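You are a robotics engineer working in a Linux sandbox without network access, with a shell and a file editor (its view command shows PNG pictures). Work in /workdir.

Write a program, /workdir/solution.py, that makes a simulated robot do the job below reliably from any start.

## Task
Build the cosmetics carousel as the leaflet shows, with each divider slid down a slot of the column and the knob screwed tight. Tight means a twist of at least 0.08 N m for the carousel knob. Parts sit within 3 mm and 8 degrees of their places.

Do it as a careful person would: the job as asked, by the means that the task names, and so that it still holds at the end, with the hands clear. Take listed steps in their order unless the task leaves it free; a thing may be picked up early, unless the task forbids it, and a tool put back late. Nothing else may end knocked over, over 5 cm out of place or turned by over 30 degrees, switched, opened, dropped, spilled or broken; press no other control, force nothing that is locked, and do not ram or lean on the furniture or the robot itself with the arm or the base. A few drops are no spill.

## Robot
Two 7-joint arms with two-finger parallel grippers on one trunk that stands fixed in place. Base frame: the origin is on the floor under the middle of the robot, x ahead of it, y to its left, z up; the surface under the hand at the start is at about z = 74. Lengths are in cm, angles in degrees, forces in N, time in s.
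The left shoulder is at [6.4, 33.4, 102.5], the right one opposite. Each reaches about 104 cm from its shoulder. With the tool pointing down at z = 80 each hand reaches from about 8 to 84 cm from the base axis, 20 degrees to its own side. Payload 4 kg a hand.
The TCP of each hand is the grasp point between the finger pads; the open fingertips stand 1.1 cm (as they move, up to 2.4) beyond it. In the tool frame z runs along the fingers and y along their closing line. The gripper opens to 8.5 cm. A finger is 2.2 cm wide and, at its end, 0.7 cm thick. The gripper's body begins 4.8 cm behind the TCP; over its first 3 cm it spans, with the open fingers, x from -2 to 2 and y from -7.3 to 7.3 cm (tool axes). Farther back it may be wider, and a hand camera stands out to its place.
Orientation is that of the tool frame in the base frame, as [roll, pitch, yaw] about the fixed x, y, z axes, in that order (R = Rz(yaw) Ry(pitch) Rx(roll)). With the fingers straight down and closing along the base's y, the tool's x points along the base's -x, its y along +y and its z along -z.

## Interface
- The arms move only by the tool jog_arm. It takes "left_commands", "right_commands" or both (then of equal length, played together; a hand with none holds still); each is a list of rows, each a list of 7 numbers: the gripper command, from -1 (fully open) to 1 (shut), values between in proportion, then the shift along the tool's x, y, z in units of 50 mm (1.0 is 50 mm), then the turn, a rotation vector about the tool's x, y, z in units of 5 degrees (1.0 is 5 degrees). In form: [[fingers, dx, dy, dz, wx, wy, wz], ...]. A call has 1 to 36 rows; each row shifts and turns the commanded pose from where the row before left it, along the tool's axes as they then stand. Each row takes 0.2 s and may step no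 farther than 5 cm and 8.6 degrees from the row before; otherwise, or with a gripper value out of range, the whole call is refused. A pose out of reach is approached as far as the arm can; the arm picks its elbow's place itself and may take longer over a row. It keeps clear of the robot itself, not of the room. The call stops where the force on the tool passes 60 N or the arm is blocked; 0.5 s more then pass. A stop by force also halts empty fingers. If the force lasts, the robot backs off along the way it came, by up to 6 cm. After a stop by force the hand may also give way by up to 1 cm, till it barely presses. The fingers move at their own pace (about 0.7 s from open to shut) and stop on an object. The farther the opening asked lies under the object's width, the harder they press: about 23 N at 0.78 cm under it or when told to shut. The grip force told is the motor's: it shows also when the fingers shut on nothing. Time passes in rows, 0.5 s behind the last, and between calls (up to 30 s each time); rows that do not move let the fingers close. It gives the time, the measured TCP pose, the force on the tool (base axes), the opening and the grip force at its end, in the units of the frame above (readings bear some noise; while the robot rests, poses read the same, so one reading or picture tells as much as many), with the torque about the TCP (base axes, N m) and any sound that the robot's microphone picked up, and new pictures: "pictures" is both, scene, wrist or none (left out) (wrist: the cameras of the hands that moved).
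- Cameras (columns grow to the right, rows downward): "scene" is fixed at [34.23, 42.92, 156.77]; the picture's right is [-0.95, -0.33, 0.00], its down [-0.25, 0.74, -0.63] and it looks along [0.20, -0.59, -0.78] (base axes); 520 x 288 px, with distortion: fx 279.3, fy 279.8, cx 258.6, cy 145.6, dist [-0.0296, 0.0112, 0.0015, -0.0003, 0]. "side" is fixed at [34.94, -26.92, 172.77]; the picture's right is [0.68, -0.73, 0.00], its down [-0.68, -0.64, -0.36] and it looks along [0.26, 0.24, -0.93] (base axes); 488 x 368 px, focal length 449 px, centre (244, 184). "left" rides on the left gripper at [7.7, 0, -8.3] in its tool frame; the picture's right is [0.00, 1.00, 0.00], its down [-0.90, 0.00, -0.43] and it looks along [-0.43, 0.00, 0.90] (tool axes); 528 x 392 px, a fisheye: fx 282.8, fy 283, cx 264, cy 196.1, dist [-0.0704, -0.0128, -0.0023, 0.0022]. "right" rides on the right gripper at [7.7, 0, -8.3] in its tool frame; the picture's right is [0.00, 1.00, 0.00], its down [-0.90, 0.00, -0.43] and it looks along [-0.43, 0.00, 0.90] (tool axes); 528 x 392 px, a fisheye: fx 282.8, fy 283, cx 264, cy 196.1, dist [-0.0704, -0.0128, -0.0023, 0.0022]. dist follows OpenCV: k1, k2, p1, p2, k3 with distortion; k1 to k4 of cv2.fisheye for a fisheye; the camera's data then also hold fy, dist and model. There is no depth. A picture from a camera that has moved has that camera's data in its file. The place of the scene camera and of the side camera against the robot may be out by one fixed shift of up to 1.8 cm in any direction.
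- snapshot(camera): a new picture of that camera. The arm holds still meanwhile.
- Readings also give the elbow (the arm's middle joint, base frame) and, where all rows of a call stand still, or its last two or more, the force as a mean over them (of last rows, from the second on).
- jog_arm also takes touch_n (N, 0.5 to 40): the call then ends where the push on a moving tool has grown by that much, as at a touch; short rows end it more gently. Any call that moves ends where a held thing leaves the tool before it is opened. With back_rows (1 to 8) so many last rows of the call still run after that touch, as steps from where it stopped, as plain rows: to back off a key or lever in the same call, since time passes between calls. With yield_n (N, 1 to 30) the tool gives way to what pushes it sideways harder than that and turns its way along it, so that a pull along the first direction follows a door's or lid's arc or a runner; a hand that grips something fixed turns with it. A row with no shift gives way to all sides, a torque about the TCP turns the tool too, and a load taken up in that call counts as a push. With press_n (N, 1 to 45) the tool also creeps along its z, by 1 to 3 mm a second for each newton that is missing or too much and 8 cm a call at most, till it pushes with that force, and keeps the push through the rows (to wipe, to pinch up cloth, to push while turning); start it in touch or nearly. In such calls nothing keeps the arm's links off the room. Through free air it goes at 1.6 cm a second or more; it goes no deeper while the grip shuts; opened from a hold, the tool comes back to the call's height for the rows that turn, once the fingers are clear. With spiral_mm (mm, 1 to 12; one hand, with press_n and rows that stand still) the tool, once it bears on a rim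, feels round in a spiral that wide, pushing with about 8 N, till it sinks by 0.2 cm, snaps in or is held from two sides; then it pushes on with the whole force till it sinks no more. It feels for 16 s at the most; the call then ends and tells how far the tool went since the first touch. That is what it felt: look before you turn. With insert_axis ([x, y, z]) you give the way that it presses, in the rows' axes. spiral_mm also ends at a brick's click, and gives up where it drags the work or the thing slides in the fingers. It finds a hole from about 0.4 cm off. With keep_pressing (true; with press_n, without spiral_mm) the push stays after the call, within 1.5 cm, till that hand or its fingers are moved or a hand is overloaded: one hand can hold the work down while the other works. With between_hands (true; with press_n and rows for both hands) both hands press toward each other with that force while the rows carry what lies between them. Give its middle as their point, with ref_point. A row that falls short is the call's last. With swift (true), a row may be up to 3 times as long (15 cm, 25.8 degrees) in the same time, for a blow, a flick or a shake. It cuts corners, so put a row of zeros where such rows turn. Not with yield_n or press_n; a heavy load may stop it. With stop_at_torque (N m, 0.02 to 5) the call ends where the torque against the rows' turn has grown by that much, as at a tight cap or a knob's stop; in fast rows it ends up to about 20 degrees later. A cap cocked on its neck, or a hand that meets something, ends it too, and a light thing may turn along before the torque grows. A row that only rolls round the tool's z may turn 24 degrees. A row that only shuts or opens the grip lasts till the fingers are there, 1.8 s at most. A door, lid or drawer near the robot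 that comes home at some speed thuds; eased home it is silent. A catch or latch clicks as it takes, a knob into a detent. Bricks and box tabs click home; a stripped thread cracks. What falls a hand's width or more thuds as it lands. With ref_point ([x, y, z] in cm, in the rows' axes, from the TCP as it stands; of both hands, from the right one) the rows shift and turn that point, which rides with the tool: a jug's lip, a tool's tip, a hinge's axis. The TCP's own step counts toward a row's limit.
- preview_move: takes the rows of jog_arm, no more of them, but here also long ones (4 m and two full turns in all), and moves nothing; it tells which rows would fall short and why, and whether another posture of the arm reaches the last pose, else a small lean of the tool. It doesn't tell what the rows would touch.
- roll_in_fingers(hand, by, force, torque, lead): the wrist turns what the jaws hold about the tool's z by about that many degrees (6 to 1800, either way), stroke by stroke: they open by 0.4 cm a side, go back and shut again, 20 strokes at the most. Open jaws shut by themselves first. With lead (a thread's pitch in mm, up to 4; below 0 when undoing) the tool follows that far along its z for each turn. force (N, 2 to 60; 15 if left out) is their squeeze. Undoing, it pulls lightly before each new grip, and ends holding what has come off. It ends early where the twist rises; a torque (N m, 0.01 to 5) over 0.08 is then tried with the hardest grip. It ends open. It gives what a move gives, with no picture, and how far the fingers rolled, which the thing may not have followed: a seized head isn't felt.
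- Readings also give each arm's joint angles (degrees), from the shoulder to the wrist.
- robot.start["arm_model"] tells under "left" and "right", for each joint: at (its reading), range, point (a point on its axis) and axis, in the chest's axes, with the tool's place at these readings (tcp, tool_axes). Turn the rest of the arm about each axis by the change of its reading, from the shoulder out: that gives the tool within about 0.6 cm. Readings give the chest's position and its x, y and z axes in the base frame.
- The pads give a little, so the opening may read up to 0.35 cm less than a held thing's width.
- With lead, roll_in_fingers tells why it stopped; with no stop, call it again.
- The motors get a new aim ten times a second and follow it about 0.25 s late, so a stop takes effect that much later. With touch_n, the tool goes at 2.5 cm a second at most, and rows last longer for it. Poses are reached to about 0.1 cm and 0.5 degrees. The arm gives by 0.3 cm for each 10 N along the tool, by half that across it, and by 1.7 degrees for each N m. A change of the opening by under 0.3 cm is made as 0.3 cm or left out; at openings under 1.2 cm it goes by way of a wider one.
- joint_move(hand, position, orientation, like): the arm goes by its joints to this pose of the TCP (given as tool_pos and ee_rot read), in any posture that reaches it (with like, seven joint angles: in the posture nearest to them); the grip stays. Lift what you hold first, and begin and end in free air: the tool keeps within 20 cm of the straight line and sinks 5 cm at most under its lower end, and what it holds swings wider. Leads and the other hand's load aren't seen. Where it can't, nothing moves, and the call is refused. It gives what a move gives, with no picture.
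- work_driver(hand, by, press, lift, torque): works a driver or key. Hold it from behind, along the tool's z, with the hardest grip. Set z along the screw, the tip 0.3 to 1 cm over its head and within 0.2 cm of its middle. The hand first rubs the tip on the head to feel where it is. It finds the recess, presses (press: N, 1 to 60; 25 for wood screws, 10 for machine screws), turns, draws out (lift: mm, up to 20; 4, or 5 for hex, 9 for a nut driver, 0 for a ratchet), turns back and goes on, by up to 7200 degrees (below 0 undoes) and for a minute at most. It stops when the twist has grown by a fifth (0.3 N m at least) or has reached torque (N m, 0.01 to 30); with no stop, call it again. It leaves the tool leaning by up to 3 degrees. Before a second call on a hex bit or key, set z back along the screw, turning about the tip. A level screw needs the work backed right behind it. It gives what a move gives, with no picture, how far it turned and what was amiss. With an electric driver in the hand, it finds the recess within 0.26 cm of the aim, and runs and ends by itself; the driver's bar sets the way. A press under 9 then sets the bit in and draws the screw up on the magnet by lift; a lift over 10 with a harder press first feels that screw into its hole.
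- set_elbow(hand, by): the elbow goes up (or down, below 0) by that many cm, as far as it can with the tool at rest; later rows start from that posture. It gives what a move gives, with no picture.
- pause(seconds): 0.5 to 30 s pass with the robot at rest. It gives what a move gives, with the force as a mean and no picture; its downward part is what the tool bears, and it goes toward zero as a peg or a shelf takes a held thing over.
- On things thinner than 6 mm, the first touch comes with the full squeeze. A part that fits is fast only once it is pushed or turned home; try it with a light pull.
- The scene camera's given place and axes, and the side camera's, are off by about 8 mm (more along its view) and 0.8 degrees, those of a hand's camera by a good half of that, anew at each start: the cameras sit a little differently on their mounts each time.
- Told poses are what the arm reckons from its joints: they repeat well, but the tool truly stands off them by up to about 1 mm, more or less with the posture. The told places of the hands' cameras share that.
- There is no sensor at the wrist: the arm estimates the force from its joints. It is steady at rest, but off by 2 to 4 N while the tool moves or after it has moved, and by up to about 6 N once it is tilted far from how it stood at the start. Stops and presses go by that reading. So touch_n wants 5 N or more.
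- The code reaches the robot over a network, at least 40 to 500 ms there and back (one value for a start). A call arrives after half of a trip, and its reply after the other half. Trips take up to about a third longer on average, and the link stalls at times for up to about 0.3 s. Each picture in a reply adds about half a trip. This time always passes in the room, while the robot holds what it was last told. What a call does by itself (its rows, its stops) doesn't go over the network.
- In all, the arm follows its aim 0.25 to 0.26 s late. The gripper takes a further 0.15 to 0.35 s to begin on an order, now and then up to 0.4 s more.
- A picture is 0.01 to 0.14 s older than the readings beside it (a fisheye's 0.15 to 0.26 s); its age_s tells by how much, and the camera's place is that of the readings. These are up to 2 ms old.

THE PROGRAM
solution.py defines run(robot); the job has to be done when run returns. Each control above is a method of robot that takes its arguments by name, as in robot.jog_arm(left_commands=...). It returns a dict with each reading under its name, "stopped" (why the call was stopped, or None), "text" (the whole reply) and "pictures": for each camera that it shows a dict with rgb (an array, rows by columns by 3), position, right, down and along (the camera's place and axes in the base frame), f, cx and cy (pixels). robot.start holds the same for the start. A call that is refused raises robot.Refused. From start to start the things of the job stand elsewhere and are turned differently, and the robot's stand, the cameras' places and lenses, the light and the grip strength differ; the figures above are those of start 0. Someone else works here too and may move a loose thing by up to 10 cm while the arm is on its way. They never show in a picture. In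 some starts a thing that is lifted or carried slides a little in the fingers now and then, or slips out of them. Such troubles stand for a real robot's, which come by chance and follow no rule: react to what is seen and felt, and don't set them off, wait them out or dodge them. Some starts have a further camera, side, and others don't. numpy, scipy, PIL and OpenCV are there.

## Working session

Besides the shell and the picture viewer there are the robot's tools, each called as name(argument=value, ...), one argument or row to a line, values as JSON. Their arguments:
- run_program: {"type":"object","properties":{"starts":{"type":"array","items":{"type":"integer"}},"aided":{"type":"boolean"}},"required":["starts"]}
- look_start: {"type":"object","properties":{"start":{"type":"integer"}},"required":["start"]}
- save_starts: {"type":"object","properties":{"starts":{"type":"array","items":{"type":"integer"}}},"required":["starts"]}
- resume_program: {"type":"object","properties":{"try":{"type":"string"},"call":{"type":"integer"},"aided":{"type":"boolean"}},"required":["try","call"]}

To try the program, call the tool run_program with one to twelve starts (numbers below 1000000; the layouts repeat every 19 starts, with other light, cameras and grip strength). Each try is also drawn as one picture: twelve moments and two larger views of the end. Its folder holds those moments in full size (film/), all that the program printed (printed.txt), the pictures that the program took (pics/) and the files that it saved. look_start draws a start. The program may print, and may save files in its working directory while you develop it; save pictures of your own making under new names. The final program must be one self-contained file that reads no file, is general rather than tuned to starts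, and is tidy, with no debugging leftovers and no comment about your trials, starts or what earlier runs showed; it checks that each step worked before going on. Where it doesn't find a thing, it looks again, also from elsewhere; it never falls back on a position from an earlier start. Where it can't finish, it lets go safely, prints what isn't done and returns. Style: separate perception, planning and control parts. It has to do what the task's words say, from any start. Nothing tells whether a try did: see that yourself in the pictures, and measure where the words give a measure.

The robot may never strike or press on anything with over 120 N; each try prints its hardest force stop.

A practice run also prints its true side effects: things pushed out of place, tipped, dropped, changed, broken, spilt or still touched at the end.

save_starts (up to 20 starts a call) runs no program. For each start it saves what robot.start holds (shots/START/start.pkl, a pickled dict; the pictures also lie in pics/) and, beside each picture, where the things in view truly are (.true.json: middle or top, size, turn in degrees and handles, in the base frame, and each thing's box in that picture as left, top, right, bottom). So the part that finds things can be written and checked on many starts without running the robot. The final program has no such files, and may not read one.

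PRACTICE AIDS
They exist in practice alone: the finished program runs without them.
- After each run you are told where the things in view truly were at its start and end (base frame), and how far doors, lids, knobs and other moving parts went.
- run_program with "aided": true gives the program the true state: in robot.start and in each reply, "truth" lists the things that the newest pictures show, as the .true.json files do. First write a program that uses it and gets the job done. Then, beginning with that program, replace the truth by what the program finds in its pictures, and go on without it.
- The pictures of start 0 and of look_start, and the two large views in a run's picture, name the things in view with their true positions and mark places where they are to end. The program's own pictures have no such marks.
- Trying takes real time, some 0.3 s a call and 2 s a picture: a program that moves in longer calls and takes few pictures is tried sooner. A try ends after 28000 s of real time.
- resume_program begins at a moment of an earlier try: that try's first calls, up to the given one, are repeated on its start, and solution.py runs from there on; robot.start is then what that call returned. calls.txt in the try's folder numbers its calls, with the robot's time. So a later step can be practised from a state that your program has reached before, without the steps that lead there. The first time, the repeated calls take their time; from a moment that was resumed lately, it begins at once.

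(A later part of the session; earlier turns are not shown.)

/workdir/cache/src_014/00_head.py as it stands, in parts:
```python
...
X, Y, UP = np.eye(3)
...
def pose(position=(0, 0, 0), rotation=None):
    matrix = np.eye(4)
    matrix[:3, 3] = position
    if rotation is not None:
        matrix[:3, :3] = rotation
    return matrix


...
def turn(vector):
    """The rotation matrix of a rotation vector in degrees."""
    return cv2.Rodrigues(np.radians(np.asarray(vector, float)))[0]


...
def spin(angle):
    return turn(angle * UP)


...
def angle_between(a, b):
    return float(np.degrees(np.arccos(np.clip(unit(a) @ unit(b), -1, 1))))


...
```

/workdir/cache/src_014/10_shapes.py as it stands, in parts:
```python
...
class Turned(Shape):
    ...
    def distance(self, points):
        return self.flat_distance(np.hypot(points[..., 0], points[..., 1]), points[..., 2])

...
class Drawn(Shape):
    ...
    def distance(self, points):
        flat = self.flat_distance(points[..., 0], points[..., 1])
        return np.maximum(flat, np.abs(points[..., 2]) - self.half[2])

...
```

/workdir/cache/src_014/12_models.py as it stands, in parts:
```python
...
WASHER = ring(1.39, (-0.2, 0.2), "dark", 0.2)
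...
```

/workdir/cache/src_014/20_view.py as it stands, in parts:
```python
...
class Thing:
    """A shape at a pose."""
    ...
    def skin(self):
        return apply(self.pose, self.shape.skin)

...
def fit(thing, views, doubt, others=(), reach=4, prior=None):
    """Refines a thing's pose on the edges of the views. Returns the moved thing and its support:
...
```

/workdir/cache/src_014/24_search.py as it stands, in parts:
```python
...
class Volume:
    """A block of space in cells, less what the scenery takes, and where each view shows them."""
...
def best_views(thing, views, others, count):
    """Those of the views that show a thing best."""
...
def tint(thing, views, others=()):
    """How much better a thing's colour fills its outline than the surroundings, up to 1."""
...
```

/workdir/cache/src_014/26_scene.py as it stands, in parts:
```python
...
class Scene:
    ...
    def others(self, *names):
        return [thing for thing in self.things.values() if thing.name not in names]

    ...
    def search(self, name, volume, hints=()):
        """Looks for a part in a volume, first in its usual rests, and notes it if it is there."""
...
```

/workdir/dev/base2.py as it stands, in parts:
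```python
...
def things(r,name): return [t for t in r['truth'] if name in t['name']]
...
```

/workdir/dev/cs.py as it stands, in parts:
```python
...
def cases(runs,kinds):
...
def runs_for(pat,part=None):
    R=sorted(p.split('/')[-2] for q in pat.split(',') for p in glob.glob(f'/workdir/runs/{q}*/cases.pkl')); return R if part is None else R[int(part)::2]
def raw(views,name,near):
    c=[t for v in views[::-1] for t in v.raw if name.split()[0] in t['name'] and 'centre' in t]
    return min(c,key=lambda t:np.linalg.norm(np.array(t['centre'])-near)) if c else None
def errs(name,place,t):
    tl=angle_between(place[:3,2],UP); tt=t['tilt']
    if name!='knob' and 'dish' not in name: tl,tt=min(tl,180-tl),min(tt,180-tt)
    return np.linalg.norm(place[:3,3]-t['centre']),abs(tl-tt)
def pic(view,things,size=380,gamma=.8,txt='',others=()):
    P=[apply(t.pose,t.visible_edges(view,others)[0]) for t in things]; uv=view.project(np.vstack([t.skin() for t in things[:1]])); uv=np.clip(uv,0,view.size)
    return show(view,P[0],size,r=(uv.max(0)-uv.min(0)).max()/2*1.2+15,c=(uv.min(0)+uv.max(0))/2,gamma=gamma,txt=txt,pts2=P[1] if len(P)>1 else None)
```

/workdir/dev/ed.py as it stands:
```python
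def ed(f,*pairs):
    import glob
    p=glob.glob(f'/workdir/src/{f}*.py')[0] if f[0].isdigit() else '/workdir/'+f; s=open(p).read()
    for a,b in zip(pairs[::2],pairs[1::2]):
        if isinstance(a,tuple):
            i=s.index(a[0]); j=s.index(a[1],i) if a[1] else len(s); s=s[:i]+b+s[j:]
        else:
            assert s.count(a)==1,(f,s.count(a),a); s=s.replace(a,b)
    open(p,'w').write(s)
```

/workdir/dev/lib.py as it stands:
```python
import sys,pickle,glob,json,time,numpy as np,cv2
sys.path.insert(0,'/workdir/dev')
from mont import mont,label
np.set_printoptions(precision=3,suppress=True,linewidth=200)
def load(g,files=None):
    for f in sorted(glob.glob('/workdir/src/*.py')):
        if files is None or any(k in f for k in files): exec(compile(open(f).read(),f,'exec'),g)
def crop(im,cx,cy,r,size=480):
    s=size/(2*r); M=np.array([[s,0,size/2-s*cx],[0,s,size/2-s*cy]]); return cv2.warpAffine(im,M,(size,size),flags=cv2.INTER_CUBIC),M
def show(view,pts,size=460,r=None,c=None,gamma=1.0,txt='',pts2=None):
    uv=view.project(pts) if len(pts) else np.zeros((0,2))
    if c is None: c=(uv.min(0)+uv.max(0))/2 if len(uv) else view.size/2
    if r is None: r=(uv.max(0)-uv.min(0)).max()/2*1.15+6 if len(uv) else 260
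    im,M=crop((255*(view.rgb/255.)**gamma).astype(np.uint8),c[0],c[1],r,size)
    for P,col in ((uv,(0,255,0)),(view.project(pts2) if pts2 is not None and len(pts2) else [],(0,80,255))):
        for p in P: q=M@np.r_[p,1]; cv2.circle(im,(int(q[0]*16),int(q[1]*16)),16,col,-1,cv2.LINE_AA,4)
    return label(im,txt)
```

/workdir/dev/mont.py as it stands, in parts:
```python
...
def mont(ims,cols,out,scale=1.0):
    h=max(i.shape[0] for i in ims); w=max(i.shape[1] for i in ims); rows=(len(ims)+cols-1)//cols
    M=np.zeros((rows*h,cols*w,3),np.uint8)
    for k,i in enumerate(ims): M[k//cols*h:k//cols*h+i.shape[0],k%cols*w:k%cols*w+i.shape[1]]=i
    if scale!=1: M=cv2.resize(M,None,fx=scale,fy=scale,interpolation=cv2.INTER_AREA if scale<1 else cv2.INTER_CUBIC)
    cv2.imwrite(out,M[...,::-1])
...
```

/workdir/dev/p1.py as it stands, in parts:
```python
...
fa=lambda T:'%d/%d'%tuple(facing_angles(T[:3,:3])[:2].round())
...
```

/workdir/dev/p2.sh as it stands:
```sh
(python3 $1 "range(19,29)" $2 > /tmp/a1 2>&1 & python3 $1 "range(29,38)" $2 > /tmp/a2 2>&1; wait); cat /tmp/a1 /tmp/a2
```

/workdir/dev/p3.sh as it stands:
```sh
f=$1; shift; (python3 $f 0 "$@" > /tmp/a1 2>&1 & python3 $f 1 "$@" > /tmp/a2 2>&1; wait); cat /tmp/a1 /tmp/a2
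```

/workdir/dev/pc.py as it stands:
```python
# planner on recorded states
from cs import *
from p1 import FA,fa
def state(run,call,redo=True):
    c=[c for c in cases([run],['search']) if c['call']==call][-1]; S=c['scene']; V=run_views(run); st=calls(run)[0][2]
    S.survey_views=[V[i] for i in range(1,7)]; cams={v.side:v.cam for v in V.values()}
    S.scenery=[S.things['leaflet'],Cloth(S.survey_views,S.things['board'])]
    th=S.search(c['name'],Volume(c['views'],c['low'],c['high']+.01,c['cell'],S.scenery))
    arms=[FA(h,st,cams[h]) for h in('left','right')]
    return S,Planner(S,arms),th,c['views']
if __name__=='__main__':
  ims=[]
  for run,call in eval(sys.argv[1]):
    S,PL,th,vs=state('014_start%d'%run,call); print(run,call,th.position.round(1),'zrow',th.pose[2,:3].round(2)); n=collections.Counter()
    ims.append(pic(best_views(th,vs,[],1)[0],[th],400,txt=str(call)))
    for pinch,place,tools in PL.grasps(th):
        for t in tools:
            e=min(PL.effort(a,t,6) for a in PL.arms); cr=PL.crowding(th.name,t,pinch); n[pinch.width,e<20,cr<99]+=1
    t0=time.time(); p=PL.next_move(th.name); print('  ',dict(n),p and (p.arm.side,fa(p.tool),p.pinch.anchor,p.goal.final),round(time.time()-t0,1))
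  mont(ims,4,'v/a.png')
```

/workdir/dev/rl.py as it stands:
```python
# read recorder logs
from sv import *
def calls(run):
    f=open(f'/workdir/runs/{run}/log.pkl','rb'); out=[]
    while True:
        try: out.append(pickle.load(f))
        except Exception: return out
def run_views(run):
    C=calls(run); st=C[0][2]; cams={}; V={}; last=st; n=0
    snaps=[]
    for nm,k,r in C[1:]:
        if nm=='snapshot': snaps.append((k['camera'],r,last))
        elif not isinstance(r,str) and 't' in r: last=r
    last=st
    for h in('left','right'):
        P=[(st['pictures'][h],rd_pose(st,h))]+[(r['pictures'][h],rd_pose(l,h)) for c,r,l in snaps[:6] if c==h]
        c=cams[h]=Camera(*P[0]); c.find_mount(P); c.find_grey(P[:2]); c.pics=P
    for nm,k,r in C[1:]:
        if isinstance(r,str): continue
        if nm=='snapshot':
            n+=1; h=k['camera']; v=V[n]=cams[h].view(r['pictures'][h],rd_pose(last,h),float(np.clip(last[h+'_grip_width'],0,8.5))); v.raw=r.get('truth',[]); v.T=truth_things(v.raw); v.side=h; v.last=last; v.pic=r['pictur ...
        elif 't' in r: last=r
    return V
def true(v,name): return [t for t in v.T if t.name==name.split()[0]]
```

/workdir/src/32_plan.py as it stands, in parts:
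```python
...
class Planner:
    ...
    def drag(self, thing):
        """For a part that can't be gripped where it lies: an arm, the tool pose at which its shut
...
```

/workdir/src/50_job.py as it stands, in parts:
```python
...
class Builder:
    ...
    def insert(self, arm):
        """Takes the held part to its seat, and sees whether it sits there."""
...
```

```bash
cd /workdir && cat > /tmp/e2.py <<'EOF'
import sys; sys.path.insert(0,'dev')
from ed import ed
ed('dev/pc.py',"p.pinch.anchor,p.goal.final),round(time.time()-t0,1))","p.pinch.anchor,p.goal.final),round(time.time()-t0,1), '' if p else (lambda d: d and (d[0].side,fa(d[1]),d[2].round(1)))(PL.drag(th)))")
EOF
python3 /tmp/e2.py; (time sh dev/p2.sh dev/p1.py) 2>&1 | cut -c1-200; python3 dev/pc.py "[(39,214),(39,239),(39,359),(40,230),(40,323),(40,361)]"
```

```text
0 4 colL -159/55>-90/-35 knoR 45/0>60/0
1 6 beaL 1/0>-15/0@45,21 colL -2/0>0/0 knoR 0/0>45/0
2 4 colL -19/12>0/12 knoR 0/0>45/0
3 4 colL -15/0>-90/0 knoR 0/12>75/12@42,23 knoR 62/0>45/0
4 4 colL -34/0>0/0 knoR 30/0>60/0
5 5 colL 35/12>-90/12 knoL -120/55>45/-35@41,-23 knoL -57/0>-45/0
6 4 colL -20/0>0/0 knoR 0/0>45/0
7 5 colL -32/-36>-135/55@41,-23 colL -45/0>-90/0 knoR 60/-12>15/-12@40,-23 knoR 15/0>45/0
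8 5 colL -40/0>0/0 knoR 0/0>45/0
9 5 colL -27/0>-90/0 knoL -90/63>60/-27@50,-23 knoR -120/-45>105/45@52,22 knoL -15/0>-45/0
10 5 colL 0/24>-135/63@41,-21 colL -45/0>-90/0 knoR 60/0>45/0
11 5 colL 27/0>0/0 knoR 30/24>75/24@46,23 knoL -9/0>-45/0
12 4 colL -31/0>0/0 knoR 30/0>45/0
13 5 colL -53/12>-90/12 knoR 0/24>90/7@41,24 knoL 90/-45>-135/45@41,-23 knoL -60/0>-45/0
14 6 colL -17/24>0/24 knoR 75/-36>120/54@52,23 knoL 120/-45>-120/45@52,-22 knoR 11/0>45/0
15 5 colL 32/0>-90/0 knoR 60/-25>15/-25@40,-23 knoR 16/0>45/0
16 4 colL 53/0>0/0 knoR 0/24>60/24@51,23 knoL -17/0>-45/0
17 5 colL 42/24>-90/24 knoR 0/0>45/0
18 5 colL -29/12>0/12 knoR 75/0>45/0

real	0m50.430s
user	1m34.955s
sys	0m0.549s
39 214 [40.4 -3.5 80.6] zrow [ 0.72 -0.65  0.24]
   {(0.4, np.True_, False): 94, (0.4, np.False_, False): 38, (0.85, np.True_, False): 20, (0.85, np.False_, False): 8, (6.8, np.False_, False): 16, (6.8, np.False_, True): 2, (6.8, np.True_, False): 27} None 1.7 ('left', '0/25', array([-0., -8.,  0.]))
39 239 [54.  -4.1 77.5] zrow [-0.54  0.84  0.  ]
   {(6.8, np.True_, False): 59, (6.8, np.False_, False): 9, (6.8, np.False_, True): 7, (6.8, np.True_, True): 10} ('right', '65/10', (0, 0, 3.6), False) 0.4 
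39 359 [55.3 -3.2 75.3] zrow [ 0.01  1.   -0.01]
   {(6.8, np.True_, False): 34, (6.8, np.False_, False): 1} None 0.8 ('left', '-90/0', array([6.9, 4. , 0. ]))
40 230 [ 55.5 -17.   79.3] zrow [ 0.01 -0.19  0.98]
   {(0.4, np.True_, False): 45, (0.4, np.False_, False): 35, (0.4, np.True_, True): 46, (0.4, np.False_, True): 2, (6.8, np.True_, False): 30, (0.85, np.True_, False): 4} ('right', '21/0', (-2.4, 0, 3.3), False) 0.7 
40 323 [ 55.2 -14.5  76.2] zrow [ 0.41 -0.91 -0.02]
   {(6.8, np.True_, False): 40, (6.8, np.True_, True): 4, (6.8, np.False_, False): 31} ('left', '-86/0', (0, 0, 3.6), False) 0.3 Traceback (most recent call last):
  File "/workdir/dev/pc.py", line 14, in <module>
    S,PL,th,vs=state('014_start%d'%run,call); print(run,call,th.position.round(1),'zrow',th.pose[2,:3].round(2)); n=collections.Counter()
               ~~~~~^^^^^^^^^^^^^^^^^^^^^^^^
  File "/workdir/dev/pc.py", line 5, in state
    c=[c for c in cases([run],['search']) if c['call']==call][-1]; S=c['scene']; V=run_views(run); st=calls(run)[0][2]
      ~~~~~~~~~~~~~~~~~~~~~~~~~~~~~~~~~~~~~~~~~~~~~~~~~~~~~~~^^^^
IndexError: list index out of range
```

```bash
cd /workdir && python3 dev/pc.py "[(39,214),(39,239),(39,359),(40,230),(40,323)]" >/dev/null; grep -E 'TROUBLE|CRASH|END|REFUSED|INJECT|GAVE|DRAG|=====' runs/014_start39/out.txt | cut -c1-130 | head -70
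```

```text
  16.5 c11 ===== foot real 108
  56.6 c30 ===== bearing real 242
  72.6 c38 TROUBLE the bearing slipped out of the fingers
 105.6 c55 INJECT DROP bearing 2
 108.0 c56 TROUBLE dropped on purpose
 208.1 c111 ===== large dish real 452
 222.8 c119 INJECT DROP large dish 2
 224.9 c120 TROUBLE dropped on purpose
 272.7 c150 ===== column real 552
 286.4 c158 INJECT DROP column 11
 288.9 c159 TROUBLE dropped on purpose
 338.7 c189 ===== divider 1 real 656
 356.9 c199 INJECT DROP divider 1 8
 360.4 c200 TROUBLE dropped on purpose
 386.6 c214 TROUBLE there is no room or reach to grip the divider 1
 396.2 c216 ===== divider 2 real 733
 408.0 c224 INJECT DROP divider 2 5
 410.7 c225 TROUBLE dropped on purpose
 432.7 c239 TROUBLE there is no room or reach to grip the divider 2
 444.5 c241 ===== divider 3 real 805
 456.7 c249 INJECT DROP divider 3 3
 459.0 c250 TROUBLE dropped on purpose
 512.7 c281 ===== divider 4 real 921
 526.8 c289 INJECT DROP divider 4 8
 530.2 c290 TROUBLE dropped on purpose
 587.7 c322 ===== divider 1 real 1044
 587.7 c322 DRAG ('left', '[39.67 -4.24 83.81] [45. 25. -0.]', array([-0., -8.,  0.]))
 629.8 c336 TROUBLE there is no room or reach to grip the divider 1
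 643.1 c338 ===== divider 2 real 1181
 654.6 c344 DRAG ('left', '[53.87 -4.   80.36] [-45.  -0.   0.]', array([3.46, 2.  , 0.  ]))
 687.1 c359 TROUBLE there is no room or reach to grip the divider 2
 691.4 c361 ===== divider 1 real 1317
 691.4 c361 DRAG ('left', '[40.54 -4.42 83.08] [45. 25. -0.]', array([-0., -8.,  0.]))
 719.1 c373 TROUBLE there is no room or reach to grip the divider 1
 729.0 c375 ===== divider 2 real 1402
 729.0 c375 DRAG ('left', '[55.26 -4.91 77.9 ] [-90.  -0.   0.]', array([6.93, 4.  , 0.  ]))
 755.9 c389 TROUBLE there is no room or reach to grip the divider 2
 759.9 c391 ===== divider 1 real 1474
 759.9 c391 DRAG ('left', '[40.07 -4.37 83.25] [45. 25. -0.]', array([-0., -8.,  0.]))
 785.6 c402 TROUBLE there is no room or reach to grip the divider 1
 795.3 c404 ===== divider 2 real 1551
 811.8 c413 TROUBLE the divider 2 slipped out of the fingers
 824.9 c422 DRAG ('left', '[47.39 -2.68 88.21] [-90.  -0.   0.]', array([8., 0., 0.]))
 850.4 c434 TROUBLE there is no room or reach to grip the divider 2
 855.2 c436 ===== divider 1 real 1681
 855.2 c436 DRAG ('left', '[40.07 -4.27 83.34] [45. 25. -0.]', array([-0., -8.,  0.]))
 881.0 c447 TROUBLE there is no room or reach to grip the divider 1
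 885.0 c449 ===== divider 2 real 1752
 885.0 c449 DRAG None
 893.0 c455 TROUBLE there is no room or reach to grip the divider 2
 897.1 c457 GAVE UP divider 1 there is no room or reach to grip the divider 2
 897.1 c457 DRAG None
 905.2 c463 TROUBLE there is no room or reach to grip the divider 2
 909.3 c465 GAVE UP divider 2 there is no room or reach to grip the divider 2
 909.3 c465 ===== small dish real 1806
 927.4 c475 INJECT DROP small dish 8
 930.8 c476 TROUBLE dropped on purpose
 959.9 c494 TROUBLE there is no room or reach to grip the small dish
1003.0 c518 ===== washer real 2011
1015.6 c526 TROUBLE the washer slipped out of the fingers
1041.9 c543 INJECT DROP washer 6
1044.9 c544 TROUBLE dropped on purpose
1091.4 c575 ===== knob real 2277
1105.1 c583 INJECT DROP knob 7
1108.1 c584 TROUBLE dropped on purpose
1207.6 c630 END real 2537
```

View /workdir/v/a.png

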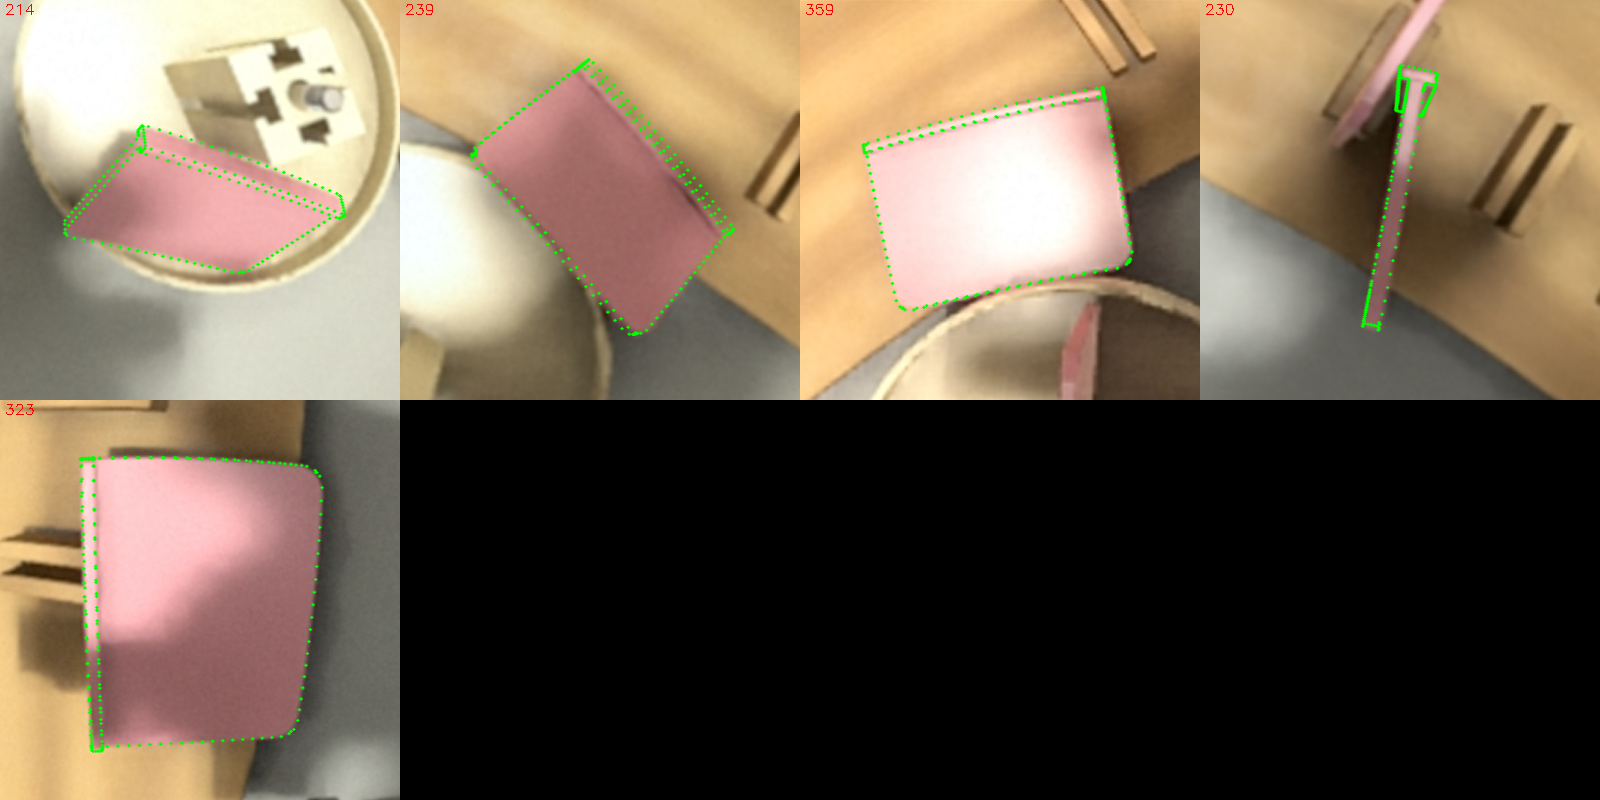

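```bash
cd /workdir && cat > /tmp/t26.py <<'EOF'
import sys; sys.path.insert(0,'/workdir/dev')
from cs import *
import sv
_id=sv.identify
for c in cases(runs_for(sys.argv[2],sys.argv[1]),['search']):
    if c['call']<20: continue
    S=c['scene']; n=c['name']; vs=c['views']; got=[]
    _n=S.note; S.note=lambda t,s:(got.append((t,s)),_n(t,s))[1]
    r=S.search(n,Volume(vs,c['low'],c['high']+.01,c['cell'],S.scenery)); th,sc=got[0]
    if th is None: print(c['id'],n,'NONE'); continue
    t=raw(vs,n,th.position); e=errs(n,th.pose,t) if t else (99,99)
    near=[o for o in S.others(n) if o.distance(th.position)<12]; ch=best_views(th,vs,near,4)
    sup=[fit(th,[v],[.01]*3+[.1]*3,near)[1] for v in ch]
    print(c['id'],n,'BAD' if e[0]>.6 else 'ok ','%.2f'%sc,'e %.1f %.0f'%e,'tilt %.0f'%angle_between(th.axis,UP),'sunk %.2f'%S.distance(th.skin(),[n]).min(),'gr %.2f'%min(th.skin()[:,2].min()-74,S.things['board'].distance(th.skin()).min()),'tint %.2f'%tint(th,ch,near),np.round(sup,2),len(vs),flush=True)
EOF
time sh dev/p3.sh /tmp/t26.py 014,013,011
```

```text
11_21/228 knob ok  0.40 e 0.1 0 tilt 0 sunk -0.01 gr -0.01 tint 0.56 [0.47 0.59] 2
11_29/35 foot ok  0.37 e 0.1 0 tilt 0 sunk 0.01 gr 0.01 tint 0.58 [0.48 0.49] 2
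11_29/41 bearing ok  0.32 e 0.1 0 tilt 0 sunk 0.61 gr 0.61 tint 0.29 [0.63 0.56] 2
11_29/87 column ok  0.36 e 0.1 0 tilt 39 sunk -0.76 gr 0.15 tint 0.88 [0.27 0.46] 2
11_29/130 column BAD 0.03 e 23.3 57 tilt 57 sunk -2.86 gr -2.86 tint 0.40 [0.07 0.05] 2
11_29/140 column ok  0.53 e 0.1 0 tilt 0 sunk -0.02 gr -0.02 tint 0.70 [0.61 0.66] 3
11_29/211 divider 2 ok  0.44 e 0.1 0 tilt 95 sunk 0.07 gr 0.07 tint 0.98 [0.5  0.38 0.47] 3
11_29/236 divider 2 ok  0.40 e 0.1 0 tilt 83 sunk 0.03 gr 0.03 tint 0.72 [0.29 0.7  0.42] 3
11_29/242 divider 2 ok  0.55 e 0.1 1 tilt 84 sunk 0.07 gr 0.07 tint 0.93 [0.61 0.54] 2
11_29/252 divider 2 ok  0.44 e 0.2 4 tilt 86 sunk -0.33 gr -0.33 tint 0.94 [0.42 0.48] 2
11_29/256 divider 2 ok  0.54 e 0.1 1 tilt 81 sunk 0.03 gr 0.03 tint 0.96 [0.66 0.46] 2
11_29/273 divider 2 ok  0.11 e 0.4 1 tilt 1 sunk -0.08 gr 1.63 tint 0.05 [0.45 0.5 ] 2
11_29/283 divider 2 ok  0.34 e 0.1 0 tilt 0 sunk -0.03 gr 1.97 tint 0.41 [0.56 0.42 0.59] 3
11_29/287 divider 2 ok  0.39 e 0.1 0 tilt 0 sunk 0.00 gr 2.03 tint 0.75 [0.51 0.29] 2
11_29/311 divider 3 ok  0.39 e 0.1 0 tilt 0 sunk 0.02 gr 0.02 tint 0.92 [0.47 0.34] 2
11_29/332 divider 4 ok  0.40 e 0.1 0 tilt 0 sunk -0.05 gr -0.05 tint 0.92 [0.51 0.31] 2
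11_29/414 washer BAD 0.27 e 34.7 49 tilt 49 sunk 0.19 gr 0.19 tint 0.41 [0.55 0.14 0.31] 3
11_29/436 washer BAD 0.20 e 14.5 0 tilt 0 sunk -0.25 gr -0.16 tint 0.63 [0.12 0.16 0.27 0.25] 8
11_29/442 washer BAD 0.51 e 43.9 65 tilt 65 sunk -0.21 gr -0.21 tint 0.61 [0.44 0.49] 2
11_43/36 bearing ok  0.28 e 0.1 0 tilt 0 sunk 0.60 gr 0.60 tint 0.25 [0.63 0.49] 2
11_43/147 divider 3 ok  0.38 e 0.2 0 tilt 0 sunk 0.03 gr 0.22 tint 0.93 [0.46 0.3 ] 2
11_43/246 knob ok  0.49 e 0.1 1 tilt 89 sunk -0.04 gr -0.04 tint 0.69 [0.64 0.54] 2
13_29/32 foot ok  0.37 e 0.1 0 tilt 0 sunk -0.08 gr -0.08 tint 0.57 [0.44 0.55] 2
13_29/38 bearing ok  0.34 e 0.1 0 tilt 0 sunk 0.56 gr 0.56 tint 0.30 [0.69 0.56] 2
13_29/203 divider 4 ok  0.52 e 0.1 1 tilt 91 sunk -0.07 gr -0.07 tint 0.96 [0.51 0.56] 3
13_29/211 divider 4 ok  0.42 e 0.1 0 tilt 90 sunk -0.01 gr -0.01 tint 0.96 [0.36 0.32 0.58] 3
13_29/215 divider 4 ok  0.48 e 0.1 1 tilt 89 sunk -0.07 gr -0.07 tint 0.98 [0.61 0.32] 2
13_29/239 divider 4 ok  0.37 e 0.4 0 tilt 90 sunk 0.26 gr 0.26 tint 0.91 [0.47 0.3 ] 2
13_29/249 divider 4 ok  0.40 e 0.1 1 tilt 91 sunk -0.19 gr -0.19 tint 0.67 [0.38 0.56 0.51] 3
13_29/257 divider 4 ok  0.41 e 0.2 0 tilt 90 sunk -0.04 gr -0.04 tint 0.66 [0.41 0.56 0.53] 3
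13_29/265 divider 4 ok  0.40 e 0.1 1 tilt 91 sunk -0.13 gr -0.13 tint 0.65 [0.38 0.55 0.55] 3
13_29/273 divider 4 ok  0.38 e 0.1 1 tilt 91 sunk -0.23 gr -0.23 tint 0.65 [0.34 0.54 0.52] 3
13_29/281 divider 4 ok  0.40 e 0.1 1 tilt 91 sunk -0.11 gr -0.11 tint 0.65 [0.4  0.55 0.53] 3
13_43/36 bearing ok  0.31 e 0.0 0 tilt 0 sunk 0.58 gr 0.58 tint 0.30 [0.65 0.49] 2
13_43/154 divider 3 ok  0.39 e 0.4 0 tilt 0 sunk 0.08 gr 0.36 tint 0.94 [0.52 0.26] 2
13_43/245 knob ok  0.49 e 0.1 1 tilt 89 sunk -0.09 gr -0.09 tint 0.69 [0.62 0.58] 2
13_43/258 knob ok  0.43 e 0.2 1 tilt 89 sunk -0.11 gr -0.11 tint 0.72 [0.56 0.46] 2
13_43/262 knob ok  0.43 e 0.1 0 tilt 90 sunk -0.02 gr -0.02 tint 0.71 [0.58 0.47] 2
13_43/277 knob ok  0.47 e 0.1 0 tilt 180 sunk -0.03 gr -0.03 tint 0.68 [0.55 0.43 0.79] 3
13_43/283 knob ok  0.48 e 0.1 1 tilt 179 sunk -0.05 gr -0.05 tint 0.67 [0.61 0.59] 2
13_43/297 knob ok  0.46 e 0.1 1 tilt 71 sunk -0.13 gr -0.13 tint 0.57 [0.69 0.57 0.6 ] 3
13_43/301 knob ok  0.33 e 0.1 3 tilt 73 sunk -0.08 gr -0.08 tint 0.55 [0.41 0.49] 2
13_43/305 knob ok  0.47 e 0.0 0 tilt 70 sunk -0.05 gr -0.05 tint 0.59 [0.59 0.63] 2
13_43/319 knob ok  0.62 e 0.1 0 tilt 0 sunk -0.04 gr -0.04 tint 0.59 [0.82] 2
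13_43/325 knob ok  0.30 e 0.1 0 tilt 0 sunk -0.10 gr -0.10 tint 0.63 [0.4  0.36] 2
14_39/47 bearing ok  0.54 e 0.1 0 tilt 0 sunk 0.69 gr 0.69 tint 0.38 [0.89 0.73 0.98] 3
14_39/64 bearing ok  0.51 e 0.1 0 tilt 0 sunk 0.70 gr 0.70 tint 0.51 [0.94 0.56 0.62] 3
14_39/89 bearing ok  0.28 e 0.1 0 tilt 0 sunk 0.01 gr 0.01 tint 0.20 [0.62 0.65] 2
14_39/93 bearing ok  0.31 e 0.1 0 tilt 0 sunk 0.01 gr 0.01 tint 0.33 [0.57 0.52] 2
14_39/128 large dish ok  0.73 e 0.0 0 tilt 0 sunk -0.02 gr -0.02 tint 0.63 [0.99 0.86 0.92] 3
14_39/167 column ok  0.64 e 0.1 0 tilt 0 sunk 0.04 gr 0.04 tint 0.84 [0.66 0.73] 3
14_39/208 divider 1 ok  0.34 e 0.1 2 tilt 77 sunk 0.10 gr 3.11 tint 0.98 [0.48 0.21 0.34] 3
14_39/214 divider 1 ok  0.41 e 0.2 1 tilt 76 sunk 0.15 gr 3.16 tint 0.97 [0.24 0.49 0.55] 3
14_39/233 divider 2 ok  0.39 e 0.3 1 tilt 89 sunk 0.20 gr 0.20 tint 0.98 [0.39] 3
14_39/239 divider 2 ok  0.38 e 0.1 0 tilt 90 sunk 0.03 gr 0.44 tint 0.93 [0.29 0.57 0.32] 3
14_39/258 divider 3 ok  0.41 e 0.1 2 tilt 85 sunk 0.02 gr 0.02 tint 0.79 [0.54 0.41 0.44] 3
14_39/298 divider 4 ok  0.41 e 0.2 1 tilt 91 sunk -0.46 gr -0.46 tint 0.96 [0.36 0.48] 3
14_39/336 divider 1 ok  0.47 e 0.2 0 tilt 76 sunk -0.47 gr 3.14 tint 0.81 [0.29 0.62 0.66] 3
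14_39/359 divider 2 ok  0.51 e 0.1 0 tilt 90 sunk -0.07 gr -0.07 tint 0.71 [0.68 0.61 0.54] 3
14_39/373 divider 1 ok  0.44 e 0.1 0 tilt 75 sunk -0.20 gr 3.00 tint 0.83 [0.55 0.33 0.59] 3
14_39/389 divider 2 ok  0.61 e 0.1 0 tilt 90 sunk -0.12 gr -0.12 tint 0.83 [0.7  0.74 0.59] 3
14_39/402 divider 1 ok  0.46 e 0.2 1 tilt 74 sunk -0.43 gr 3.31 tint 0.80 [0.59 0.37 0.6 ] 3
14_39/422 divider 2 ok  0.46 e 0.1 0 tilt 0 sunk -0.47 gr 2.98 tint 0.62 [0.63 0.5  0.66] 3
14_39/434 divider 2 ok  0.46 e 0.1 0 tilt 0 sunk -0.50 gr 2.74 tint 0.77 [0.52 0.55 0.51] 3
14_39/447 divider 1 BAD 0.41 e 2.3 0 tilt 0 sunk -0.70 gr 0.91 tint 0.92 [0.41] 3
14_39/455 divider 2 ok  0.46 e 0.1 0 tilt 0 sunk -0.45 gr 2.67 tint 0.77 [0.5  0.54 0.52] 3
14_39/463 divider 2 ok  0.49 e 0.1 0 tilt 0 sunk -0.45 gr 2.67 tint 0.77 [0.55 0.59 0.51] 3
14_39/484 small dish ok  0.32 e 0.1 0 tilt 60 sunk 0.15 gr 0.15 tint 0.52 [0.63 0.37 0.36] 3
14_39/488 small dish BAD 0.15 e 1.6 101 tilt 161 sunk -0.20 gr 1.36 tint 0.69 [0.18 0.19] 2
14_39/494 small dish ok  0.46 e 0.0 0 tilt 60 sunk 0.12 gr 0.12 tint 0.79 [0.58 0.55 0.44] 3
14_39/535 washer ok  0.54 e 0.1 0 tilt 0 sunk 0.68 gr 0.68 tint 0.69 [0.56 0.78 0.62] 3
14_39/552 washer ok  0.60 e 0.1 0 tilt 0 sunk 0.04 gr 0.04 tint 0.50 [0.91 0.81 0.83] 3
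14_39/579 knob ok  0.41 e 0.1 0 tilt 0 sunk -0.07 gr -0.07 tint 0.45 [0.54 0.7 ] 2
14_39/592 knob ok  0.42 e 0.0 1 tilt 73 sunk 0.04 gr 0.04 tint 0.58 [0.55 0.48 0.63] 3
14_39/598 knob ok  0.40 e 0.2 1 tilt 73 sunk -0.12 gr -0.12 tint 0.67 [0.31 0.67] 2
14_39/613 knob ok  0.46 e 0.1 0 tilt 0 sunk 0.06 gr 0.06 tint 0.66 [0.51 0.61] 2
14_39/617 knob ok  0.51 e 0.1 0 tilt 0 sunk 0.05 gr 0.05 tint 0.63 [0.59 0.69] 2
11_24/36 bearing ok  0.33 e 0.1 0 tilt 0 sunk 0.56 gr 0.56 tint 0.24 [0.73 0.64] 2
11_24/231 knob ok  0.48 e 0.0 1 tilt 89 sunk -0.00 gr -0.00 tint 0.74 [0.55 0.59] 2
11_24/245 knob ok  0.58 e 0.1 6 tilt 6 sunk -0.08 gr -0.08 tint 0.45 [0.86] 2
11_24/249 knob ok  0.42 e 0.0 0 tilt 0 sunk -0.02 gr -0.02 tint 0.63 [0.42 0.64] 2
11_38/68 bearing ok  0.23 e 0.1 0 tilt 0 sunk 0.02 gr 0.02 tint 0.33 [0.36 0.44] 2
11_38/74 bearing ok  0.37 e 0.1 0 tilt 0 sunk -0.08 gr -0.08 tint 0.63 [0.51 0.41] 2
11_38/92 bearing NONE
11_38/102 bearing NONE
11_38/124 bearing ok  0.42 e 0.3 0 tilt 0 sunk -0.10 gr 1.78 tint 0.42 [0.89 0.71 0.6  0.38] 8
11_38/150 bearing ok  0.41 e 0.3 0 tilt 0 sunk -0.10 gr 1.81 tint 0.42 [0.9  0.64 0.56 0.44] 8
11_47/36 bearing ok  0.28 e 0.1 0 tilt 0 sunk 0.54 gr 0.54 tint 0.19 [0.68 0.61] 2
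11_47/75 large dish ok  0.72 e 0.1 0 tilt 0 sunk -0.05 gr 2.44 tint 0.76 [0.86 0.8 ] 2
11_47/81 large dish ok  0.40 e 0.2 0 tilt 0 sunk -0.17 gr 2.31 tint 0.73 [0.3  0.55] 2
11_47/98 large dish ok  0.59 e 0.1 0 tilt 0 sunk -0.08 gr 2.42 tint 0.76 [0.74 0.83] 2
11_47/102 column ok  0.37 e 0.1 0 tilt 0 sunk -0.07 gr -0.07 tint 0.48 [0.56 0.51] 2
13_38/52 bearing BAD 0.08 e 4.5 0 tilt 0 sunk 0.53 gr 2.11 tint 0.18 [ 0.18 -0.18] 2
13_38/60 bearing BAD 0.03 e 4.5 0 tilt 0 sunk -0.80 gr 0.63 tint 0.22 [-0.07  0.17  0.08] 3
13_38/64 bearing ok  0.08 e 0.5 0 tilt 0 sunk -0.10 gr 2.00 tint 0.01 [0.74] 2
13_38/82 bearing BAD 0.05 e 4.9 42 tilt 42 sunk -0.28 gr 1.34 tint 0.24 [ 0.09 -0.13] 2
13_38/88 bearing BAD 0.08 e 5.0 36 tilt 36 sunk -0.03 gr 1.56 tint 0.19 [ 0.15 -0.08] 2
13_38/98 bearing BAD 0.07 e 6.1 63 tilt 63 sunk 1.08 gr 2.68 tint 0.27 [0.13] 2
13_38/116 bearing BAD 0.10 e 4.4 0 tilt 0 sunk -0.80 gr 0.63 tint 0.22 [ 0.18 -0.12] 2
13_38/122 bearing ok  0.12 e 0.4 0 tilt 0 sunk -0.05 gr 1.96 tint 0.10 [0.77 0.8 ] 2
13_38/168 column ok  0.42 e 0.1 0 tilt 90 sunk -0.09 gr -0.09 tint 0.21 [0.74] 2
13_38/261 divider 4 ok  0.39 e 0.1 0 tilt 0 sunk -0.02 gr -0.02 tint 0.86 [0.57 0.24] 2
13_38/327 knob ok  0.45 e 0.1 0 tilt 0 sunk 0.02 gr 0.02 tint 0.95 [0.48 0.42] 2
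13_47/36 bearing ok  0.33 e 0.1 0 tilt 0 sunk 0.63 gr 0.63 tint 0.26 [0.65 0.6 ] 2
13_47/81 column ok  0.39 e 0.1 0 tilt 0 sunk -0.11 gr -0.11 tint 0.51 [0.55 0.53] 2
13_47/118 divider 1 ok  0.44 e 0.1 0 tilt 0 sunk 0.00 gr 0.03 tint 0.92 [0.43 0.53 0.32] 3
13_47/166 divider 3 ok  0.34 e 0.1 0 tilt 0 sunk 0.07 gr 0.07 tint 0.77 [0.51 0.26] 2
13_47/188 divider 4 ok  0.36 e 0.1 0 tilt 0 sunk -0.07 gr -0.07 tint 0.77 [0.47 0.32] 2
13_47/281 knob ok  0.38 e 0.3 6 tilt 174 sunk 0.21 gr 0.21 tint 0.34 [0.66] 2
13_47/294 knob ok  0.44 e 0.1 1 tilt 91 sunk -0.07 gr -0.07 tint 0.61 [0.55 0.6 ] 2
13_47/298 knob ok  0.42 e 0.1 1 tilt 89 sunk 0.02 gr 0.02 tint 0.64 [0.6  0.47] 2
13_47/311 knob ok  0.35 e 0.1 6 tilt 6 sunk -0.04 gr -0.04 tint 0.22 [0.74] 2
13_47/317 knob ok  0.28 e 0.1 0 tilt 0 sunk 0.09 gr 0.09 tint 0.58 [0.4  0.34] 2
14_40/47 bearing ok  0.45 e 0.1 0 tilt 0 sunk 0.00 gr 0.00 tint 0.46 [0.89 0.54 0.54] 3
14_40/51 bearing ok  0.40 e 0.1 0 tilt 0 sunk 0.04 gr 0.04 tint 0.58 [0.51 0.52] 2
14_40/74 large dish ok  0.26 e 0.1 0 tilt 0 sunk 0.08 gr 0.08 tint 0.54 [ 0.93 -0.25] 2
14_40/84 large dish ok  0.60 e 0.1 0 tilt 0 sunk 0.06 gr 0.06 tint 0.68 [0.7  0.73] 2
14_40/101 large dish ok  0.65 e 0.2 0 tilt 0 sunk -0.20 gr -0.20 tint 0.85 [0.6  0.72 0.76] 3
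14_40/140 column ok  0.40 e 0.1 0 tilt 90 sunk -0.12 gr -0.12 tint 0.70 [0.43 0.56 0.47] 3
14_40/181 divider 1 ok  0.49 e 0.1 0 tilt 90 sunk -0.32 gr -0.32 tint 0.77 [0.56 0.58 0.53] 3
14_40/187 divider 1 ok  0.34 e 0.1 1 tilt 91 sunk -0.00 gr -0.00 tint 0.47 [0.46 0.54] 2
14_40/224 divider 2 BAD 0.24 e 0.8 12 tilt 0 sunk -0.30 gr -0.08 tint 0.45 [0.22 0.32 0.13] 3
14_40/230 divider 2 ok  0.48 e 0.0 1 tilt 11 sunk -0.25 gr 0.04 tint 0.89 [0.66 0.6 ] 3
14_40/236 divider 3 BAD 0.29 e 0.7 1 tilt 4 sunk -0.45 gr -0.45 tint 0.68 [0.41 0.38] 2
14_40/257 divider 3 ok  0.41 e 0.1 1 tilt 98 sunk 0.21 gr 0.21 tint 0.82 [0.47 0.51 0.39] 3
14_40/317 divider 4 ok  0.31 e 0.5 1 tilt 91 sunk -0.20 gr 0.20 tint 0.88 [0.32] 3
14_40/323 divider 4 ok  0.50 e 0.1 1 tilt 91 sunk -0.16 gr 0.10 tint 0.98 [0.43 0.58] 2
14_40/349 divider 4 BAD 0.42 e 0.7 8 tilt 3 sunk -0.33 gr 0.94 tint 0.86 [0.44] 3
14_40/355 divider 2 ok  0.49 e 0.1 1 tilt 86 sunk 0.07 gr 0.10 tint 0.99 [0.57 0.5 ] 2
14_40/421 divider 4 ok  0.53 e 0.1 0 tilt 11 sunk 0.03 gr 0.97 tint 0.95 [0.49 0.61] 2
14_40/458 small dish ok  0.74 e 0.1 0 tilt 0 sunk -0.38 gr 0.07 tint 0.90 [0.84 0.81 0.76] 3
14_40/497 washer BAD 0.17 e 27.8 17 tilt 73 sunk -0.03 gr 0.68 tint 0.20 [ 0.65  0.42 -0.02] 3
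14_40/503 washer BAD 0.31 e 28.0 16 tilt 74 sunk -1.20 gr -1.20 tint 0.44 [0.55 0.  ] 3
14_40/511 washer NONE
14_40/533 washer BAD 0.34 e 62.4 11 tilt 79 sunk 0.10 gr 0.10 tint 0.22 [0.72] 8
14_40/546 washer BAD 0.31 e 54.0 23 tilt 67 sunk 0.31 gr 0.31 tint 0.47 [0.01 0.64 0.48] 3
14_40/554 washer BAD 0.37 e 69.9 32 tilt 58 sunk 0.43 gr 0.43 tint 0.56 [0.51 0.41 0.37] 3
14_40/560 washer BAD 0.35 e 52.4 2 tilt 88 sunk 0.30 gr 1.91 tint 0.62 [0.54 0.32] 2
14_40/568 washer BAD 0.29 e 73.9 35 tilt 55 sunk 0.29 gr 0.29 tint 0.65 [0.48 0.29 0.19] 3
14_40/576 knob ok  0.39 e 0.1 0 tilt 0 sunk -0.06 gr -0.06 tint 0.55 [0.41 0.65] 2
14_40/589 knob ok  0.52 e 0.1 0 tilt 0 sunk -0.04 gr -0.04 tint 0.65 [0.63 0.63 0.69] 3
14_40/593 knob ok  0.40 e 0.1 0 tilt 0 sunk -0.04 gr -0.04 tint 0.48 [0.45 0.73] 2
real	4m51.748s
user	7m37.216s
sys	0m3.263s
```

```bash
cd /workdir && cat > /tmp/t27.py <<'EOF'
import sys; sys.path.insert(0,'/workdir/dev')
from cs import *
import sv
ims=[]
for c in cases(['014_start40','011_start29'],['search']):
    if c['name']!='washer' or c['call']<20: continue
    S=c['scene']; n=c['name']; vs=c['views']
    if c['call'] not in (497,533,554,414,442): continue
    r=S.search(n,Volume(vs,c['low'],c['high']+.01,c['cell'],S.scenery))
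    if r: ims.append(pic(best_views(r,vs,[],1)[0],[r],300,txt=c['id']))
    t=raw(vs,n,np.zeros(3))
    if t and c['call'] in (497,533):
        print(t); best=[]
        for a in range(0,180,15):
            th=Thing(n,WASHER,pose(t['centre'],spin(a)@turn([t['tilt'],0,0]))); ch=best_views(th,vs,[],4)
            f,s=fit(th,ch,[.3,.3,.3,5,5,7],S.others(n)); best.append((s,tint(f,ch),f,ch))
        s,ti,f,ch=max(best,key=lambda b:b[0]); print(s,ti,len(ch),[round(fit(f,[v],[.01]*6)[1],2) for v in ch]); ims+=[pic(v,[f],300,txt='true') for v in ch[:2]]
mont(ims,5,'v/a.png')
EOF
python3 /tmp/t27.py
```

```text
{'name': 'carousel washer', 'centre': [68.0, -25.8, 76.2], 'size': [2.6, 2.6, 0.4], 'yaw': 92.0, 'tilt': 90, 'foot_top_z': [74.9, 77.5]}
0.6937790587204518 0.08156213965698143 2 [0.72, 0.67]
{'name': 'carousel washer', 'centre': [68.0, -25.8, 76.2], 'size': [2.6, 2.6, 0.4], 'yaw': 92.0, 'tilt': 90, 'foot_top_z': [74.9, 77.5]}
0.69575426661315 0.056092096534668685 4 [0.65, 0.57, 0.66, 0.92]
```

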